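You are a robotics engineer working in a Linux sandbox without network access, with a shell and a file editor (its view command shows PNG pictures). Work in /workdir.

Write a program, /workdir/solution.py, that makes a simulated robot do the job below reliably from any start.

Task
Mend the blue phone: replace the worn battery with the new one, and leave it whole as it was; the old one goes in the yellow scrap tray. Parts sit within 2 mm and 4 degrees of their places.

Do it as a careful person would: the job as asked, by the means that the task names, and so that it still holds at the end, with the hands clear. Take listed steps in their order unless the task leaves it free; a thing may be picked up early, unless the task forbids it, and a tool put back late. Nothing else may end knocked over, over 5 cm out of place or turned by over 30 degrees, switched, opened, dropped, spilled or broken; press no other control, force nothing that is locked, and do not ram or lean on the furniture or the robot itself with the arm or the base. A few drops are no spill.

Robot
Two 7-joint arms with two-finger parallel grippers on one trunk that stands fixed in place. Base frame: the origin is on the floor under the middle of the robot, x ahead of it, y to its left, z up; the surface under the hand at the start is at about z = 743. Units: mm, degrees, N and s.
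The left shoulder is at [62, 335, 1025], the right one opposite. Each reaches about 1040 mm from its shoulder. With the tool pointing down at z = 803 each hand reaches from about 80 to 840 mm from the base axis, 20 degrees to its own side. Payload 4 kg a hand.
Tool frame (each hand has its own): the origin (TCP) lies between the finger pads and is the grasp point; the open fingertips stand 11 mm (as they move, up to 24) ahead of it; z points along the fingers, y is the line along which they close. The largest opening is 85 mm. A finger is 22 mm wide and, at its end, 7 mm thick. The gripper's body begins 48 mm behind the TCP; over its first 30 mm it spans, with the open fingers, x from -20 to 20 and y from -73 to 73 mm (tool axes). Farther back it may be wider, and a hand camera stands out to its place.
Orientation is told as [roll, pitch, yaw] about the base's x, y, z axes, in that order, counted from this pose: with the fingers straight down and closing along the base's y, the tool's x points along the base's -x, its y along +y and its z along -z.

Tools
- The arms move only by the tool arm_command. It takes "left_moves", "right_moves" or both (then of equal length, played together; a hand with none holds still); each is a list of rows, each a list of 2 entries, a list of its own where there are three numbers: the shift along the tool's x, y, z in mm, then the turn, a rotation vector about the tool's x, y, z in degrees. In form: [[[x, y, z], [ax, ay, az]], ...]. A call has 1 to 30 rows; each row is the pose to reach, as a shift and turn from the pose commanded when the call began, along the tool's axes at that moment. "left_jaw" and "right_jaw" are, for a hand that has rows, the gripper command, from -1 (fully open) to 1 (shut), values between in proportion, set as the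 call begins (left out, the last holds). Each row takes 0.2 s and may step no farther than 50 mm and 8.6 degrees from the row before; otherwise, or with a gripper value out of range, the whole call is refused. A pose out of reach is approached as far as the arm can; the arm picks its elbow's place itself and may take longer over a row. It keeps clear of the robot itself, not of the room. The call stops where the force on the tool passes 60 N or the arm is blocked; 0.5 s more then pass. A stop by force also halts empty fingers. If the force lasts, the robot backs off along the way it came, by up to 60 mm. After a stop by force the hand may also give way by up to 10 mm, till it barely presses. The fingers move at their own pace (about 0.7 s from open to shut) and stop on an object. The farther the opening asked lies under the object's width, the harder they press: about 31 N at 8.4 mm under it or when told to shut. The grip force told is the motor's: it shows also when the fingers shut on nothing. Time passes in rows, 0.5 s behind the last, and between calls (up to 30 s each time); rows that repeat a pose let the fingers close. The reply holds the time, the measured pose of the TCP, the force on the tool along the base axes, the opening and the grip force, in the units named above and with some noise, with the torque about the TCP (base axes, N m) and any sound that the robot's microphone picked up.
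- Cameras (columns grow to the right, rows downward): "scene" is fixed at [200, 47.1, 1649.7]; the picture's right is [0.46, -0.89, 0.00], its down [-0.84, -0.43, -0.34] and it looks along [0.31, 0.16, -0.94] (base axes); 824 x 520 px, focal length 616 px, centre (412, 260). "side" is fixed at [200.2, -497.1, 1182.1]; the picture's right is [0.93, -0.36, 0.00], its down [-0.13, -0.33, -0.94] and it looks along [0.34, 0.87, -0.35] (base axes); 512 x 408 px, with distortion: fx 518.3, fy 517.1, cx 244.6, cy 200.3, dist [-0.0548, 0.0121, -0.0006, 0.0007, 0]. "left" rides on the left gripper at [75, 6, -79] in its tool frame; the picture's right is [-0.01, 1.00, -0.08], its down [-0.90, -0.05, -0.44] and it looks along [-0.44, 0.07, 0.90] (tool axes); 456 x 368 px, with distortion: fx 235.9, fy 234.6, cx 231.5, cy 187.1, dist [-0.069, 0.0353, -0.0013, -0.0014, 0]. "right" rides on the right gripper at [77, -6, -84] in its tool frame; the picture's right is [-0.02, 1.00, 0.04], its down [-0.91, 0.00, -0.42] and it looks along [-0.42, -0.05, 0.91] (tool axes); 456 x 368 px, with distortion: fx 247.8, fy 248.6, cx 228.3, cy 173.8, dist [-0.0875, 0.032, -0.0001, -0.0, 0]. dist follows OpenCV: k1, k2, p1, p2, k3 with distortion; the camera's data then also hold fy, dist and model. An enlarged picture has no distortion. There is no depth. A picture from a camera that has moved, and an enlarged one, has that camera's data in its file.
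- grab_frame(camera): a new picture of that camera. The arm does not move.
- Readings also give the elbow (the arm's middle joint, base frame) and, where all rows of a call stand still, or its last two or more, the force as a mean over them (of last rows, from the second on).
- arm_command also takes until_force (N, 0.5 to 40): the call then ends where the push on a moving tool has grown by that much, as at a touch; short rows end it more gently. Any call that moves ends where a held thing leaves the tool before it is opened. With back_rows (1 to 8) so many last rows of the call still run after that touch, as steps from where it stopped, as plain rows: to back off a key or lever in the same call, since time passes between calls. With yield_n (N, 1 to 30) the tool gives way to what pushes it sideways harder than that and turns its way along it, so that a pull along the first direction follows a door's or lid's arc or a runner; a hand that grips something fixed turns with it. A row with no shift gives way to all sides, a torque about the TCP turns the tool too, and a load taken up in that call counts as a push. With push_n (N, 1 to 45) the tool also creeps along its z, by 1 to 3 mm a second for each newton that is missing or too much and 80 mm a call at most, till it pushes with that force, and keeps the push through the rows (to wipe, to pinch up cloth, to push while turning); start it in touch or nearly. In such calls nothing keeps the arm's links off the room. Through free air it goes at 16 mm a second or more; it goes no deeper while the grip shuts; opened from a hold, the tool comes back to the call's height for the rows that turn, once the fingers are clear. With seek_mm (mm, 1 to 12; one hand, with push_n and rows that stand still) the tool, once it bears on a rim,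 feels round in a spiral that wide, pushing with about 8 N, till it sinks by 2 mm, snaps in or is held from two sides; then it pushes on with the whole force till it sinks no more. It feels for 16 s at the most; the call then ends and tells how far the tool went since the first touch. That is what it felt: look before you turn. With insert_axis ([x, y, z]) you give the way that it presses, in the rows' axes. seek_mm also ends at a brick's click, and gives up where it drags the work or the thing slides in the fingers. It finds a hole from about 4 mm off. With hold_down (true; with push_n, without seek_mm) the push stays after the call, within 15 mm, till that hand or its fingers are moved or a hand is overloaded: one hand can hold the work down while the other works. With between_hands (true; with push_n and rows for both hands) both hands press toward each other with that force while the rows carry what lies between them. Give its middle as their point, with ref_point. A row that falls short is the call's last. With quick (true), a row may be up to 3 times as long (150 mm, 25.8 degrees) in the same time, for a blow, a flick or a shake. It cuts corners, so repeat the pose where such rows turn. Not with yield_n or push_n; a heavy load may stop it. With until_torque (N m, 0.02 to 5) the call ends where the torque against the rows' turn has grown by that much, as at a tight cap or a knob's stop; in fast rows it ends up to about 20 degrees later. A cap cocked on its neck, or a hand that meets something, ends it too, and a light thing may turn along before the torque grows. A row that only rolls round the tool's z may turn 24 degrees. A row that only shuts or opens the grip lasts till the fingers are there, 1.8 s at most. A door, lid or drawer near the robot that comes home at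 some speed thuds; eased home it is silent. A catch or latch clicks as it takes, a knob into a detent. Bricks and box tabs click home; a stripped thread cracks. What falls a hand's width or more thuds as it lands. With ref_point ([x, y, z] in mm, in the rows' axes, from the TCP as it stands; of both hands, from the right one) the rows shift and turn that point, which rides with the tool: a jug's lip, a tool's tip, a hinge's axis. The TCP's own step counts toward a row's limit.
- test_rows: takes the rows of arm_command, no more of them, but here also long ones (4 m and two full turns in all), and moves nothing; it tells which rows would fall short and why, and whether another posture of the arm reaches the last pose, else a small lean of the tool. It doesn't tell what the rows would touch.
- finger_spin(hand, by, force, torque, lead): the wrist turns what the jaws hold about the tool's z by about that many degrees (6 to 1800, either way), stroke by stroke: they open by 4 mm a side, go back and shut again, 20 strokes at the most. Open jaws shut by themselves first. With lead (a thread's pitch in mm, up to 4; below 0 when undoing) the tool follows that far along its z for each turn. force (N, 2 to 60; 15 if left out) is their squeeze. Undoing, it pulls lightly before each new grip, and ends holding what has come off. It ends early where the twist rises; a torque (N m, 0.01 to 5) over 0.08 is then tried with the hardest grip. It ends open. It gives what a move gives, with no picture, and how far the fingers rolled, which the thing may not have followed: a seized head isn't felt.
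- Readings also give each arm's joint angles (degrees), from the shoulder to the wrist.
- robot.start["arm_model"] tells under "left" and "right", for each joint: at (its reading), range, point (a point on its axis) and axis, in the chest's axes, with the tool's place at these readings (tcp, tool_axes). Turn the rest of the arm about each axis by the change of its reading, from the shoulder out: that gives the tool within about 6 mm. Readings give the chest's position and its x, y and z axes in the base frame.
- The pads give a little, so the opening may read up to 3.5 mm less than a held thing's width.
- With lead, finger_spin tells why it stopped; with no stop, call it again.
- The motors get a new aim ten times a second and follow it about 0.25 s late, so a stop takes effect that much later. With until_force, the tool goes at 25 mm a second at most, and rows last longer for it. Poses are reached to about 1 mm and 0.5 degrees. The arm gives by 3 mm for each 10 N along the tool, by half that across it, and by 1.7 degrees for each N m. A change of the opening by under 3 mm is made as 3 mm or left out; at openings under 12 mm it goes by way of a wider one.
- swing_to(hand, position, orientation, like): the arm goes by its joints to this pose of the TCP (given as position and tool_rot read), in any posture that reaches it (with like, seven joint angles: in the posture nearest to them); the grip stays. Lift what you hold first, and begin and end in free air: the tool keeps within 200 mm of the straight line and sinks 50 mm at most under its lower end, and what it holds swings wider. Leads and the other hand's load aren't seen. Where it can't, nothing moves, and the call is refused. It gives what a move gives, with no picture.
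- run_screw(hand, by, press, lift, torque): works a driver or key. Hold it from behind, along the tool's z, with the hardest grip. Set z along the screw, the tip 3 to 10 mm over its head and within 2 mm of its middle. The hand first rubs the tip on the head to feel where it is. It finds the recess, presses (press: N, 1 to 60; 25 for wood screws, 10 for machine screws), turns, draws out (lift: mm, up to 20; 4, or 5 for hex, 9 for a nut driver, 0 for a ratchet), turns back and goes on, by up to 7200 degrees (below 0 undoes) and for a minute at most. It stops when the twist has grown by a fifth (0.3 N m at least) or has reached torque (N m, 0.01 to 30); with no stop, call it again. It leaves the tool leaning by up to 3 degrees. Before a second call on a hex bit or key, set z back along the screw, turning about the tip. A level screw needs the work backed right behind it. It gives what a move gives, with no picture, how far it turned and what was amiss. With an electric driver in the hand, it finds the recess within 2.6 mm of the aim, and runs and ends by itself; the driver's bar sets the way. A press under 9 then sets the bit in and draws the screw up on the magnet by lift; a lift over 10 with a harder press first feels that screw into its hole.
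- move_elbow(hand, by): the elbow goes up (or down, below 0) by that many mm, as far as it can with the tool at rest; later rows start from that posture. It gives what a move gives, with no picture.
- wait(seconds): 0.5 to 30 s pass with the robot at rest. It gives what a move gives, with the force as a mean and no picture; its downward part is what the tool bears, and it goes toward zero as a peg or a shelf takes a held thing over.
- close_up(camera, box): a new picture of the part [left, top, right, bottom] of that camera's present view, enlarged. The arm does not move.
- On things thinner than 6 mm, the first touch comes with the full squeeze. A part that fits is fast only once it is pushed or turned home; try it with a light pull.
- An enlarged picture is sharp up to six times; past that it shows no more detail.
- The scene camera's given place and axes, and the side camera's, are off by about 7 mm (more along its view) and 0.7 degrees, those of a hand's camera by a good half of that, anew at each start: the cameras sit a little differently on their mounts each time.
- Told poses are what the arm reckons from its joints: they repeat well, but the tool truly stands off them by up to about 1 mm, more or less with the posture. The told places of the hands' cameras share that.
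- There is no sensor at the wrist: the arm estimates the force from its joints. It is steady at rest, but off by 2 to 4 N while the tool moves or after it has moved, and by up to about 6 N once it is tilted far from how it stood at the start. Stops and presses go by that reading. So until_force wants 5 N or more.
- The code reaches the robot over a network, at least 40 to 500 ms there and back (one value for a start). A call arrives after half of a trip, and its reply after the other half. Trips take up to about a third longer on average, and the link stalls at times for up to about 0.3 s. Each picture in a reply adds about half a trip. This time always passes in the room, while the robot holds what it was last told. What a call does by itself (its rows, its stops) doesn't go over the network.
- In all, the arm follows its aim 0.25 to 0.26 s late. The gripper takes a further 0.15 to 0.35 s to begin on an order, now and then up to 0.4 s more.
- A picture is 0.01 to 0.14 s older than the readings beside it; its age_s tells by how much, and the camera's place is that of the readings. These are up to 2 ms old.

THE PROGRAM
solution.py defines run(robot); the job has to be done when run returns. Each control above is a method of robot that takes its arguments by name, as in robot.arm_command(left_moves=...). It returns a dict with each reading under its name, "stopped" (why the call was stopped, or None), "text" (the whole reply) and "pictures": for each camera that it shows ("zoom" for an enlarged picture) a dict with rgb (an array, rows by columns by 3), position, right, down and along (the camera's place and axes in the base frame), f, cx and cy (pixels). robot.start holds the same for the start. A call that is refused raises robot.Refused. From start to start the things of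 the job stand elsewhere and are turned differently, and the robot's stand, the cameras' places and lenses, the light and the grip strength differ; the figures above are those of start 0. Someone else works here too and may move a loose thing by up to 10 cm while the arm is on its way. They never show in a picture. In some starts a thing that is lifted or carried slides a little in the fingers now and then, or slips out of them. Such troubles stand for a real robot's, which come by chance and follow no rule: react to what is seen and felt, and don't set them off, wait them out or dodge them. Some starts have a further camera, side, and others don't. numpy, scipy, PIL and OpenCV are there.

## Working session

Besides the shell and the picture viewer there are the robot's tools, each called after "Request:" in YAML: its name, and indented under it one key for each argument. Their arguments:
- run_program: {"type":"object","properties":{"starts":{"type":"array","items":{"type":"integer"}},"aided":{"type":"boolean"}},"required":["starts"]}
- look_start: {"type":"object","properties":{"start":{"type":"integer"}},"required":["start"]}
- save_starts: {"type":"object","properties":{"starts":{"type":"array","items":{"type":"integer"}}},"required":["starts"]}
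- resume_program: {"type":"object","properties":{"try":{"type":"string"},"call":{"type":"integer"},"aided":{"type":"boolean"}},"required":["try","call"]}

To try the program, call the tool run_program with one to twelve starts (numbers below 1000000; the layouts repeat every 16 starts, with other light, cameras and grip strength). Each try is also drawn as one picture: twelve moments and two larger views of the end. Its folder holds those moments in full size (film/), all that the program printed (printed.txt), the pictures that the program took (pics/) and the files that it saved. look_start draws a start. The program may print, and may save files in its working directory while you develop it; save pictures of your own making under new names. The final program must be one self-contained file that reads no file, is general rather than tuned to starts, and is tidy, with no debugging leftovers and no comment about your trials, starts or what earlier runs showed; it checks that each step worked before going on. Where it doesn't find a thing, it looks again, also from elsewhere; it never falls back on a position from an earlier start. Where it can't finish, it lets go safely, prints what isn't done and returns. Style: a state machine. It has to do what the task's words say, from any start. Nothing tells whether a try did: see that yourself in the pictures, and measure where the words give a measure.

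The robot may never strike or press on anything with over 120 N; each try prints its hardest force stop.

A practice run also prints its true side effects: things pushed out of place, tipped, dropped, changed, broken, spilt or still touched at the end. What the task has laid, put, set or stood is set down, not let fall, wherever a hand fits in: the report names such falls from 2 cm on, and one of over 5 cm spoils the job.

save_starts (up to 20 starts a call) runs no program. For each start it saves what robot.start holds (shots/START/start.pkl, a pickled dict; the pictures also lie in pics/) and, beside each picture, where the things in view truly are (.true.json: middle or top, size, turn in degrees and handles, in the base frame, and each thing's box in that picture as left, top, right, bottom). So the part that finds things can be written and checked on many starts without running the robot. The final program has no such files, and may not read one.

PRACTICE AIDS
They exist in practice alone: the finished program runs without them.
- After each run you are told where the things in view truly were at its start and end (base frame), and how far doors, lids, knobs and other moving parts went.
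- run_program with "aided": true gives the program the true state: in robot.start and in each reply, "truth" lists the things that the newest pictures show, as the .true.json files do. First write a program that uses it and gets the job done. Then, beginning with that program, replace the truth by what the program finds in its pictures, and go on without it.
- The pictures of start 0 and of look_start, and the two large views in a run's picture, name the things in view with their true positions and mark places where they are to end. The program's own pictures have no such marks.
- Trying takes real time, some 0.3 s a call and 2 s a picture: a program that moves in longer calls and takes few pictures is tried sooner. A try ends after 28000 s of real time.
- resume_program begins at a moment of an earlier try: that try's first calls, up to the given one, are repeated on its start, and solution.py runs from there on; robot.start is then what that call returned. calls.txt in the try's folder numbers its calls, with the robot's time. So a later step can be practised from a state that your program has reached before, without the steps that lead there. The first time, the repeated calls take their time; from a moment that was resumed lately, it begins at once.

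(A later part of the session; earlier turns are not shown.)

```bash
cd /workdir && cat build.sh && cat src/a_base.py src/dev_head.py src/b_hand.py src/c_view.py
```

```text
#!/bin/bash
# ./build.sh [final]
cd /workdir
cat src/a_base.py src/dev_head.py src/b_hand.py src/c_view.py src/d_find.py src/e_bench.py src/f_job.py > solution.py
[ "$1" = final ] && sed -i '/#dev$/d' solution.py
python3 -c "exec(open('solution.py').read())" && wc -l solution.py
"""Replaces the worn battery of the blue phone, as a state machine."""
import itertools

import cv2
import numpy as np
from scipy import ndimage
from scipy.optimize import least_squares
from scipy.spatial.transform import Rotation


class Trouble(Exception):
    """A step did not work."""


class Lost(Trouble):
    """The part that was held has left the fingers."""


# ---------------------------------------------------------------- poses (4 x 4 matrices, mm and degrees)

def shift(x=0.0, y=0.0, z=0.0):
    pose = np.eye(4)
    pose[:3, 3] = x, y, z
    return pose


def turn(x=0.0, y=0.0, z=0.0):
    pose = np.eye(4)
    pose[:3, :3] = Rotation.from_rotvec([x, y, z], degrees=True).as_matrix()
    return pose


def flat(x, y, z, yaw):
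    return shift(x, y, z) @ turn(z=yaw)


def inverse(pose):
    return np.linalg.inv(pose)


def apply(pose, points):
    return np.asarray(points, float) @ pose[:3, :3].T + pose[:3, 3]


def rotation_vector(pose):
    return Rotation.from_matrix(pose[:3, :3]).as_rotvec(degrees=True)


def yaw_of(pose):
    return float(np.degrees(np.arctan2(pose[1, 0], pose[0, 0])))


def tilt_of(pose):
    return float(np.degrees(np.arccos(np.clip(pose[2, 2], -1, 1))))


def level(pose, height=None):
    return flat(*pose[:2, 3], pose[2, 3] if height is None else height, yaw_of(pose))


def wrap(angle):
    return (angle + 180) % 360 - 180


def raised(pose, by):
    return shift(z=by) @ pose


def swung(pose, pivot, rotation):
    """The pose after a rotation that is told in the frame of the pivot."""
    return pivot @ rotation @ inverse(pivot) @ pose


import pickle  #dev
LOG, HEARD, PICS, OUT = [], [], [], []  #dev
def d6(A, B, n=6):  #dev
    d = inverse(A) @ B; v = np.r_[d[:3, 3], rotation_vector(d)]  #dev
    return '(' + ' '.join('%.1f' % x for x in (v if n == 6 else v[[0, 1, 2, 5]])).replace('-0.0', '0').replace('0.', '.') + ')'  #dev
def say(text, hand=None):  #dev
    text += ''.join(' *' + h for h in HEARD); HEARD.clear(); LOG.append('#%d ' % len(PICS) + text)  #dev
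def keep(data, mount): PICS.append((LOG[-1] if LOG else '', data, mount))  #dev
# ---------------------------------------------------------------- one arm

FINGERS_DOWN = np.diag([-1.0, 1.0, -1.0])
WRIST_LENGTH = 310.0
ARM_REACH = 708.0


def tip_length(opening):
    """How far the fingertips stand ahead of the TCP; they swing forward on their links as they close."""
    return np.sqrt(57.5 ** 2 - (opening / 2 - 5.5) ** 2) - 33.0


def tool_at(spot, opening, lean=0.0):
    """Tool pose with the fingertips down to the spot, closing along its y, the camera towards its +x.

    With lean the wrist tips back towards the spot's -x, which leaves the pads parallel to its sides.
    """
    corner = 9.0 * abs(np.sin(np.radians(lean)))
    return spot @ shift(z=corner) @ turn(y=-lean) @ turn(x=180) @ shift(z=-tip_length(opening))


class Hand:
    """Moves one arm, and keeps its commanded pose, its readings and what was heard."""

    def __init__(self, robot, side):
        self.robot, self.side = robot, side
        self.outward = 1 if side == "left" else -1
        self.shoulder = np.array(robot.start["chest position"]) + [62.0, 335.0 * self.outward, 0.0]
        self.sounds = []
        self.held_width = None
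        self.trim = np.zeros(5)
        self.read(robot.start)
        self.aim = self.pose

    def read(self, reply):
        self.reply = reply
        self.pose = shift(*reply[self.side + "_position"])
        angles = reply[self.side + "_tool_rot"]
        self.pose[:3, :3] = Rotation.from_euler("xyz", angles, degrees=True).as_matrix() @ FINGERS_DOWN
        self.force = np.array(reply[self.side + "_ft_force"], float)
        self.opening = float(reply[self.side + "_width"])
        self.last_joint = reply[self.side + "_joint angles"][-1]
        for line in reply.get("text", "").splitlines():
            if line.startswith("heard"):
                self.sounds += [word.strip() for word in line.split(":", 1)[1].split(",")]
                HEARD.extend(word.strip() for word in line.split(":", 1)[1].split(","))  #dev

    def check_hold(self):
        if self.held_width and abs(self.opening - self.held_width) > 4.5:
            self.held_width = None
            raise Lost("the part is not between the fingers")

    def reaches(self, pose, margin=0.0):
        wrist = apply(pose, [0, 0, -WRIST_LENGTH])
        return 250 < np.linalg.norm(wrist - self.shoulder) < ARM_REACH - margin

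    def send(self, poses, opening=None):
        steps = [inverse(self.aim) @ pose for pose in poses]
        order = {self.side + "_moves": [[s[:3, 3].tolist(), rotation_vector(s).tolist()] for s in steps]}
        if opening is not None:
            order[self.side + "_jaw"] = float(np.clip(1 - opening / 42.5, -1, 1))
        self.read(self.robot.arm_command(**order))
        self.aim = self.pose if self.reply["stopped"] else poses[-1]
        return self.reply["stopped"]

    def play(self, poses, opening=None):
        """Runs through the poses. A stop because something left the tool counts only if the grip is empty."""
        for _ in range(4):
            stop = self.send(poses, opening)
            if stop and "left the tool" not in stop:
                raise Trouble("the arm was " + stop)
            if stop:
                self.send([self.aim] * 2)
            self.check_hold()
            if not stop:
                return
            poses = self.line(poses[-1], 10.0)[:29] + [poses[-1]]
        raise Trouble("the arm keeps being stopped")

    def line(self, goal, step, spin=None):
        """Poses on the straight way to the goal; spin is the turn about the vertical, if not the shortest."""
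        spin = 0.0 if spin is None else spin
        rest = rotation_vector(inverse(turn(z=spin) @ self.aim) @ goal)
        way = goal[:3, 3] - self.aim[:3, 3]
        count = int(np.ceil(max(np.linalg.norm(way) / step, (np.linalg.norm(rest) + abs(spin)) / 8, 1e-6)))
        poses = []
        for share in np.arange(1, count + 1) / count:
            pose = turn(z=spin * share) @ self.aim @ turn(*(rest * share))
            pose[:3, 3] = self.aim[:3, 3] + way * share
            poses.append(pose)
        return poses

    def move(self, goal, step=30.0, opening=None, spin=None):
        poses = self.line(goal, step, spin) + [goal]
        for first in range(0, len(poses), 20):
            self.play(poses[first:first + 20], opening)

    def falls_short(self, poses):
        picked = poses[len(poses) - 1::-4][::-1]
        steps = [inverse(self.aim) @ pose for pose in picked]
        rows = [[s[:3, 3].tolist(), rotation_vector(s).tolist()] for s in steps]
        return "would fall short" in self.robot.test_rows(**{self.side + "_moves": rows})["text"]

    def travel(self, goal, opening=None):
        """Goes through free air, turning whichever way round the wrist allows."""
        across = self.aim[:2, 1], goal[:2, 1]
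        spin = wrap(np.degrees(np.arctan2(*across[1][::-1]) - np.arctan2(*across[0][::-1])))
        for way_round in (spin, spin - np.copysign(360, spin)):
            if not self.falls_short(self.line(goal, 30.0, way_round)):
                return self.move(goal, opening=opening, spin=way_round)
        self.move(raised(self.aim, 100), opening=opening)
        self.swing(raised(goal, 100))
        self.move(goal)

    def swing(self, goal, **options):
        angles = Rotation.from_matrix(goal[:3, :3] @ FINGERS_DOWN).as_euler("xyz", degrees=True)
        self.read(self.robot.swing_to(hand=self.side, position=goal[:3, 3].tolist(),
                                      orientation=angles.tolist(), **options))
        self.aim = self.pose
        self.check_hold()

    def open(self, opening):
        self.held_width = None
        self.play([self.aim] * 4, opening)

    def grip(self, width):
        """Shuts the fingers and checks that a thing of that width is between them."""
        self.held_width = width
        self.play([self.aim] * 5, max(0.0, width - 20))

    def lag(self):
        """How far the tool is held up above its commanded pose."""
        return self.pose[2, 3] - self.aim[2, 3]

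    def steer(self, goal, learn=0.7):
        """A short move, corrected sideways and in angle by what the last ones missed."""
        corrected = turn(*self.trim[2:]) @ goal
        corrected[:3, 3] = goal[:3, 3] + (*self.trim[:2], 0)
        self.move(corrected, step=3)
        miss = np.r_[goal[:2, 3] - self.pose[:2, 3], rotation_vector(goal @ inverse(self.pose))]
        self.trim = np.clip(self.trim + learn * miss, -3, 3)

    def descend(self, goal, start=5.0, beyond=0.0):
        """Goes down from start above the goal to beyond it; stops and returns True where the tool bears lightly."""
        self.move(raised(goal, start + 3), step=10)
        self.trim = np.zeros(5)
        self.steer(raised(goal, start))
        height, lags = start, [self.lag()]
        while height + np.median(lags) > 0.2 - beyond:
            height = max(height - (1.5 if height < 6 else 2.5), -beyond - np.median(lags))
            self.steer(raised(goal, height))
            if self.lag() > np.median(lags) + 2.2:
                LOG.append('touch %s %.1f at %.1f F%.0f' % (np.round(lags, 1), self.lag(), self.pose[2, 3] - goal[2, 3], self.force[2]))  #dev
                return True
            lags.append(self.lag())
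        LOG.append('free %s miss %s' % (np.round(lags, 1), d6(goal, self.pose)))  #dev
        return False

    def ease(self):
        """Takes most of the push out of a touch."""
        self.move(raised(self.aim, max(self.lag() - 1.0, 0.0)), step=4)

    def press(self, force, travel=2.5):
        """Pushes straight down on what the tool touches, until that snaps home, sinks too far or bears the force."""
        self.sounds.clear()
        start, depth = self.pose, self.lag()
        while depth < 45 and self.force[2] < force and start[2, 3] - self.pose[2, 3] < travel:
            depth += 2.0
            self.steer(raised(start, -depth), learn=np.array([0.7, 0.7, 0, 0, 0.3]))
            if "snap" in self.sounds:
                break
        say('press F%.0f %s' % (self.force[2], d6(level(start), level(self.pose), 4)), self)  #dev
        self.ease()
        return "snap" in self.sounds


# ---------------------------------------------------------------- pictures

class Picture:
    """A picture with its camera; mount is the correction to the camera's told pose."""

    def __init__(self, data, mount=np.eye(4)):
        self.rgb = np.asarray(data["rgb"], np.float32)
        self.told = shift(*data["position"])
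        self.told[:3, :3] = Rotation.from_matrix(np.c_[data["right"], data["down"], data["along"]]).as_matrix()
        self.camera = self.told @ mount
        self.focal = np.array([data["f"], data.get("fy", data["f"])])
        self.centre = np.array([data["cx"], data["cy"]])
        self.distortion = data.get("dist") if data.get("dist") is not None else np.zeros(5)
        self.size = np.array(self.rgb.shape[1::-1])
        keep(data, mount)  #dev

    def pixels(self, points):
        local = apply(inverse(self.camera), points)
        x, y = np.moveaxis(local[..., :2] / np.maximum(local[..., 2:], 1.0), -1, 0)
        k1, k2, p1, p2, k3 = self.distortion
        r2 = np.minimum(x * x + y * y, 2.5)
        radial = 1 + r2 * (k1 + r2 * (k2 + r2 * k3))
        bent = np.stack([x * radial + 2 * p1 * x * y + p2 * (r2 + 2 * x * x),
                         y * radial + 2 * p2 * x * y + p1 * (r2 + 2 * y * y)], -1)
        return bent * self.focal + self.centre

    def shows(self, points):
        pixels = self.pixels(points)
        return np.all((pixels > 2) & (pixels < self.size - 2), -1)

    def colours(self, points, blur=0.0):
        """The colours seen at a two-dimensional array of points."""
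        rgb = cv2.GaussianBlur(self.rgb, (0, 0), blur) if blur > 0.4 else self.rgb
        pixels = np.clip(self.pixels(points) - 0.5, -10, 10000).astype(np.float32)
        return cv2.remap(rgb, pixels, None, cv2.INTER_LINEAR, borderMode=cv2.BORDER_REPLICATE)

    def grain(self, point):
        """The size of a pixel, in mm, at that point."""
        return max(apply(inverse(self.camera), point)[2], 10.0) / self.focal[0]

    def nearer(self, pose, zoom):
        """The pose moved along the line of sight until it looks that much larger."""
        return shift(*(self.camera[:3, 3] - pose[:3, 3]) * (1 - 1 / zoom)) @ pose

    def at_height(self, pose, height):
        """The pose moved along the line of sight to that height, and laid level."""
        return level(self.nearer(pose, (self.camera[2, 3] - pose[2, 3]) / (self.camera[2, 3] - height)))

    def plan(self, pose, half, cell):
        """The plane of the pose as seen from straight above: rows go along its x, columns along its y."""
        points = apply(pose, grid(half, cell))
        return self.colours(points, 0.4 * cell / self.grain(pose[:3, 3])), self.shows(points)


def grid(half, cell):
    x, y = [np.arange(-round(h / cell), round(h / cell) + 1) * cell for h in half]
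    return np.stack(np.broadcast_arrays(x[:, None], y[None, :], 0.0), -1)


class Eye:
    """The camera that rides on a hand."""

    def __init__(self, hand):
        self.hand, self.robot = hand, hand.robot
        self.mount = np.eye(4)
        self.view = self.wide()
        self.on_tool = inverse(hand.pose) @ self.view.told

    def rest(self):
        self.hand.read(self.robot.wait(seconds=0.5))
        self.hand.check_hold()

    def wide(self):
        self.rest()
        return Picture(self.robot.grab_frame(camera=self.hand.side)["pictures"][self.hand.side], self.mount)

    def close(self, pose, half):
        """An enlarged picture of a rectangle round the pose."""
        self.view.camera = self.hand.pose @ self.on_tool @ self.mount
        corners = self.view.pixels(apply(pose, [[x * half[0], y * half[1], 0] for x in (-1, 1) for y in (-1, 1)]))
        low, high = np.maximum(corners.min(0), 0), np.minimum(corners.max(0), self.view.size)
        if min(high - low) < 30:
            return self.wide()
        self.rest()
        reply = self.robot.close_up(camera=self.hand.side, box=np.r_[low, high].tolist())
        return Picture(reply["pictures"]["zoom"], self.mount)
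```

```bash
cd /workdir && cat src/d_find.py src/e_bench.py
```

```text
# ---------------------------------------------------------------- finding the parts by their edges

# What sets a mark off from its surroundings, as weights of red, green and blue. An outline may meet any colour.
CONTRASTS = {"outline": (0, 0, 0), "bright": (0.58, 0.58, 0.58), "red": (0.71, 0, -0.71),
             "not red": (-0.71, 0, 0.71), "green": (-0.41, 0.82, -0.41)}


def rim(x, y, half_x, half_y, radius, spacing):
    """Points along a rectangle with rounded corners, and the directions out of it."""
    found = []
    for quarter in range(4):
        out = np.round(turn(z=90 * quarter)[:2, 0])
        along = np.array([-out[1], out[0]])
        depth, side = abs(out @ (half_x, half_y)), abs(along @ (half_x, half_y))
        straight = side - max(radius, 0.8)
        if straight > 0:
            found += [(*(out * depth + along * t), *out)
                      for t in np.linspace(-straight, straight, int(2 * straight / spacing) + 2)]
        corner = out * (depth - radius) + along * (side - radius)
        count = int(np.ceil(1.6 * radius / spacing))
        for angle in (np.arange(count) + 0.5) / max(count, 1) * np.pi / 2:
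            normal = out * np.cos(angle) + along * np.sin(angle)
            found.append((*(corner + radius * normal), *normal))
    found = np.array(found)
    return found[:, :2] + (x, y), found[:, 2:]


class Shape:
    """The edges that a part shows from above. Its origin is the middle of its top, its x towards the lens end.

    A mark is (contrast, x, y, z, half length, half width, corner radius, spacing of the samples);
    plain is a patch (x, y, half length, half width) without any edges.
    """

    def __init__(self, marks, plain=None):
        self.first_mark = marks[0]
        points, normals, self.kinds = [], [], []
        self.marks = []  #dev
        for kind, x, y, z, *extent in marks:
            places, outs = rim(x, y, *extent)
            points.append(np.c_[places, np.full(len(places), z)])
            normals.append(np.c_[outs, np.zeros(len(outs))])
            self.kinds += [kind] * len(places)
            self.marks += [len(points) - 1] * len(places)  #dev
        self.points, self.normals = np.vstack(points), np.vstack(normals)
        self.contrasts = np.array([CONTRASTS[kind] for kind in self.kinds], np.float32)
        self.outline = ~self.contrasts.any(1)
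        self.plain = grid(plain[2:], min(plain[2:]) / 2).reshape(-1, 3) + (*plain[:2], 0) if plain else []


def candidates(picture, shape, scale, guess, radius, swing, cell):
    """Level poses round the guess at which the picture has edges like the shape's, with their scores."""
    extent = np.linalg.norm(shape.points[:, :2], axis=1).max() * scale
    inner, border = int(radius / cell) + 1, int(extent / cell) + 2
    plan, shown = picture.plan(guess, [(inner + border) * cell] * 2, cell)
    plan = cv2.GaussianBlur(plan, (0, 0), 0.7)
    slope_x, slope_y = [cv2.Sobel(plan, -1, dy, dx) / 8 * shown[..., None] for dx, dy in ((1, 0), (0, 1))]
    strength = (slope_x ** 2 + slope_y ** 2).sum(2)
    layers = {"plain": 1 - strength / (strength + 9)}

    def layer(kind, normal):
        key = kind, round(np.arctan2(normal[1], normal[0]) / np.pi * 8) % (8 if kind == "outline" else 16)
        if key not in layers:
            across = slope_x * float(np.cos(key[1] * np.pi / 8)) + slope_y * float(np.sin(key[1] * np.pi / 8))
            if kind == "outline":
                match = (across ** 2).sum(2) / (strength + 9)
            else:
                weights = np.float32(CONTRASTS[kind])
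                whole = (slope_x @ weights) ** 2 + (slope_y @ weights) ** 2 + 0.03 * strength
                match = np.minimum(across @ weights, 0) ** 2 / (whole + 6)
            layers[key] = cv2.blur(cv2.dilate(match ** 2, np.ones((3, 3))), (3, 3))
        return layers[key]

    def window(image, point):
        row, column = np.round(point[:2] / cell).astype(int) + border
        return image[row:row + 2 * inner + 1, column:column + 2 * inner + 1]

    steps = int(np.ceil(swing / np.degrees(2.5 * cell / extent)))
    best, best_yaw = np.zeros((2, 2 * inner + 1, 2 * inner + 1), np.float32)
    for yaw in np.linspace(-swing, swing, 2 * steps + 1):
        spin = turn(z=yaw)
        samples = zip(apply(spin, shape.points * scale)[::2], apply(spin, shape.normals)[::2], shape.kinds[::2])
        score = sum(window(layer(kind, normal), point) for point, normal, kind in samples) / len(shape.kinds[::2])
        if len(shape.plain):
            score *= sum(window(layers["plain"], p) for p in apply(spin, shape.plain * scale)) / len(shape.plain)
        best_yaw[score > best] = yaw
        best = np.maximum(best, score)
    peaks = np.argwhere((best == ndimage.maximum_filter(best, 9)) & (best > 0.1))
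    return [(best[r, c], guess @ flat((r - inner) * cell, (c - inner) * cell, 0, best_yaw[r, c])) for r, c in peaks]


class Edges:
    """Looks for the shape's edges within reach (mm) of where the pose puts them.

    Each one found is kept as a plane through the camera, in which that point of the shape has to lie.
    """

    def __init__(self, picture, shape, scale, pose, reach):
        points = apply(pose, shape.points * scale)
        normals = shape.normals @ pose[:3, :3].T
        wall_in_view = shape.outline & (((picture.camera[:3, 3] - points) * normals).sum(1) > 0)
        use = picture.shows(points) & ~wall_in_view
        self.grain = max(picture.grain(pose[:3, 3]), 0.4)
        self.expected = max(use.sum(), len(use) / 2)
        pitch = self.grain / 3
        count = int(reach / pitch) + 2
        offsets = np.arange(-count - 9, count + 10) * pitch
        lines = points[:, None] + offsets[:, None] * normals[:, None]
        tangents = np.cross(pose[:3, 2], normals)
        profile = sum(picture.colours(lines + side * tangents[:, None]) for side in (-0.5, 0, 0.5)) / 3

        def rise(width):
            step = -ndimage.gaussian_filter1d(profile, width, 1, order=1)[:, 9:-9] * width * 2.5
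            return np.where(shape.outline[:, None], np.linalg.norm(step, axis=2),
                            (step * shape.contrasts[:, None]).sum(2))

        fine, broad = rise(2.0), rise(5.0)
        peak = (fine == ndimage.maximum_filter1d(fine, 3, 1)) & (fine > 7) & (broad > 7)
        peak[:, [0, -1]] = False
        innermost = np.argmax(peak & (fine > 0.3 * fine.max(1, keepdims=True)), 1)
        index = np.clip(np.where(shape.outline, innermost, np.argmax(broad * peak, 1)), 1, 2 * count - 1)
        rows = np.arange(len(index))
        before, at, after = [fine[rows, index + k] for k in (-1, 0, 1)]
        exact = index - count + (after - before) / np.maximum(4 * at - 2 * before - 2 * after, 1e-6)
        use &= peak[rows, index]
        seen = apply(inverse(picture.camera), points + (exact * pitch)[:, None] * normals)[use]
        planes = np.cross(seen, tangents[use] @ picture.camera[:3, :3])
        self.planes = planes / np.linalg.norm(planes, axis=1, keepdims=True)
        self.points, self.used = shape.points[use], use

    def misses(self, camera, pose, scale):
        """How far each point is from its edge, in pixels."""
        return (apply(inverse(camera) @ pose, self.points * scale) * self.planes).sum(1) / self.grain


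def tame(misses, size):
    """Residuals whose squares grow only slowly beyond that size, so that stray edges count little."""
    return np.sign(misses) * size * np.sqrt(np.log1p((misses / size) ** 2))


class Sighting:
    """The pose near the guess that fits the picture best; support is the share of the edges that agree with it.

    The height and the tilt of the guess are trusted to within give (mm, degrees).
    """

    def __init__(self, picture, shape, scale, guess, give=(5.0, 5.0), reach=3.0):
        def moved(change):
            return guess @ shift(*change[:3]) @ turn(*change[3:])

        def errors(change):
            misses = tame(self.edges.misses(picture.camera, moved(change), scale), max(0.5, span / 2))
            return np.r_[misses, change / [30, 30, give[0], give[1], give[1], 30]]

        change, self.picture = np.zeros(6), picture
        for span in (reach, reach, reach / 2, 1.0, 1.0):
            self.edges = Edges(picture, shape, scale, moved(change), max(span, 1.5 * picture.grain(guess[:3, 3])))
            change = least_squares(errors, change, method="lm", max_nfev=70).x
        self.pose = moved(change)
        misses = self.edges.misses(picture.camera, self.pose, scale)
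        self.support = (np.abs(misses) < 0.8).sum() / self.edges.expected


def search(picture, shape, scale, guess, radius, swing, zooms=(1.0,), give=(5.0, 5.0), enough=0.6):
    """The best sighting within a radius (mm) and a swing (degrees) of the guess, or None.

    The zooms tell how much larger the thing may look than it would at the height of the guess.
    """
    cell = max(1.0, picture.grain(guess[:3, 3]), radius / 200)
    found = [(score, picture.nearer(pose, zoom)) for zoom in zooms
             for score, pose in candidates(picture, shape, scale * zoom, guess, radius, swing, cell)]
    found.sort(key=lambda entry: -entry[0])
    sightings = [Sighting(picture, shape, scale, pose, give, 2.5 * cell)
                 for score, pose in found[:4] if score > 0.8 * found[0][0]]
    return max((s for s in sightings if s.support >= enough), key=lambda s: s.support, default=None)


def calibrate(sightings, height, give):
    """The camera's mount, and the scale and pose of a level thing seen several times; its height is about known."""
    def unpack(v):
        return shift(*v[:3]) @ turn(*v[3:6]), v[6], flat(*v[7:])

    def errors(v):
        mount, scale, pose = unpack(v)
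        misses = [tame(s.edges.misses(s.picture.told @ mount, pose, scale), size) for s in sightings]
        return np.concatenate(misses + [v[:6] / [5, 5, 5, 0.5, 0.5, 0.5], [(v[9] - height) / give]])

    last = sightings[-1].pose
    values = np.r_[np.zeros(6), 1.0, last[:3, 3], yaw_of(last)]
    for size in (30.0, 3.0, 0.5):
        values = least_squares(errors, values, x_scale="jac").x
    return unpack(values)


COVER_SHAPE = Shape([("red", 47.38, 14.14, 0.1, 8.45, 8.45, 5.1, 1.5), ("red", 47.38, -1.0, 0.1, 2.0, 2.0, 2.0, 1.0),
                     ("outline", 0, 0, 0, 62.5, 29.67, 8.3, 3.0)], plain=(-10, 0, 40, 20))
FRAME_SHAPE = Shape([("bright", 42.2, -10.92, 0, 8.54, 8.54, 0, 1.0), ("red", -9.2, 0, 0, 20.6, 20.53, 20.53, 2.0),
                     ("not red", -9.2, 0, 0, 8.4, 8.4, 8.4, 2.0)], plain=(22, 0, 6, 18))
LINK_SHAPE = Shape([("bright", 40.42, 0, 0, 3.8, 6.37, 0, 1.2), ("bright", -40.42, 0, 0, 3.8, 6.37, 0, 2.0),
                    ("red", 0, 0, -0.15, 36.08, 6.08, 0, 2.5)])
WORN_SHAPE = Shape([("red", 23.0, 0, 0, 6.6, 18.7, 0, 1.5), ("bright", -22.9, 0, 0, 4.23, 15.03, 0, 1.5)])
NEW_SHAPE = Shape([("green", 23.0, 0, 0, 6.6, 18.7, 0, 1.5), ("bright", -22.9, 0, 0, 4.23, 15.03, 0, 1.5)])
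BAY_SHAPE = Shape([("red", 40.4, 0, 1.5, 3.1, 6.15, 0, 1.0), ("red", -40.4, 0, 1.5, 3.1, 6.15, 0, 1.5),
                   ("bright", 0, 0, 0, 27.25, 17.2, 0, 2.5)])


# ---------------------------------------------------------------- the tray, and free room on the bench

def find_tray(picture, guess, radius):
    """The pose (y along the longer side) and half size of the largest yellow patch round the guess, or None."""
    cell = 2.0
    plan, shown = picture.plan(guess, (radius, radius), cell)
    red, green, blue = np.moveaxis(cv2.blur(plan, (2, 2)), 2, 0)
    yellow = (red + green - 2 * blue > 0.4 * (red + green + blue) + 10) & (green > 0.5 * red) & (green < 1.15 * red)
    yellow = ndimage.binary_opening(yellow & shown, np.ones((3, 3)))
    labels, count = ndimage.label(yellow)
    if not count:
        return None
    patch = labels == 1 + np.argmax(np.bincount(labels[yellow])[1:])
    patch = ndimage.binary_opening(ndimage.binary_fill_holes(patch), cv2.getStructuringElement(cv2.MORPH_ELLIPSE, (9, 9)))
    if patch.sum() * cell ** 2 < 2000:
        return None
    (x, y), size, yaw = cv2.minAreaRect(np.float32(grid((radius, radius), cell)[patch][:, :2]))
    if min(size) < 45 or max(size) > 180:
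        return None
    return guess @ flat(x, y, 0, yaw + 90 * (size[0] > size[1])), np.sort(size) / 2


def free_places(picture, around, half, taken):
    """Poses on the blue board or the bare bench with room for a part and the fingers, the best ones first.

    They are told in the frame of around, which lies on the bench, as are the taken places (pose, half size).
    """
    def fits(mask, margin):
        return ndimage.minimum_filter(mask, np.ceil(2 * np.add(half, margin) / cell).astype(int), mode="constant")

    cell, found = 3.0, []
    points = grid((330, 420), cell)
    distance = np.linalg.norm(points, axis=2)
    for yaw in range(-40, 41, 10):
        plan, shown = picture.plan(around @ turn(z=yaw), (330, 420), cell)
        plan = np.log(cv2.GaussianBlur(plan, (0, 0), 0.8) + 20)
        plain = shown & (np.sqrt(sum(slope ** 2 for slope in np.gradient(plan, axis=(0, 1))).sum(2)) < 0.035)
        labels, _ = ndimage.label(ndimage.binary_opening(plain, iterations=2))
        bench = labels == 1 + np.argmax(np.bincount(labels[distance < 200], minlength=2)[1:])
        red, green, blue = np.moveaxis(plan - np.median(plan[distance < 200], axis=0), 2, 0)
        board = ndimage.binary_opening(shown & (green - red > 0.25) & (blue > green - 0.05), np.ones((15, 15)))
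        clear = bench | ndimage.binary_dilation(board, iterations=4)
        for pose, size in taken:
            clear &= np.any(np.abs(apply(inverse(pose) @ turn(z=yaw), points)[..., :2]) > size, -1)
        room = (fits(bench, 0) | fits(board, 0)) & fits(clear, (8, 26))
        cost = distance - 150 * board + 0.2 * abs(yaw)
        found += [(cost[r, c], yaw, *points[r, c, :2]) for r, c in 2 * np.argwhere(room[::2, ::2])]
    return (turn(z=yaw) @ shift(x, y) for _, yaw, x, y in sorted(found))
```

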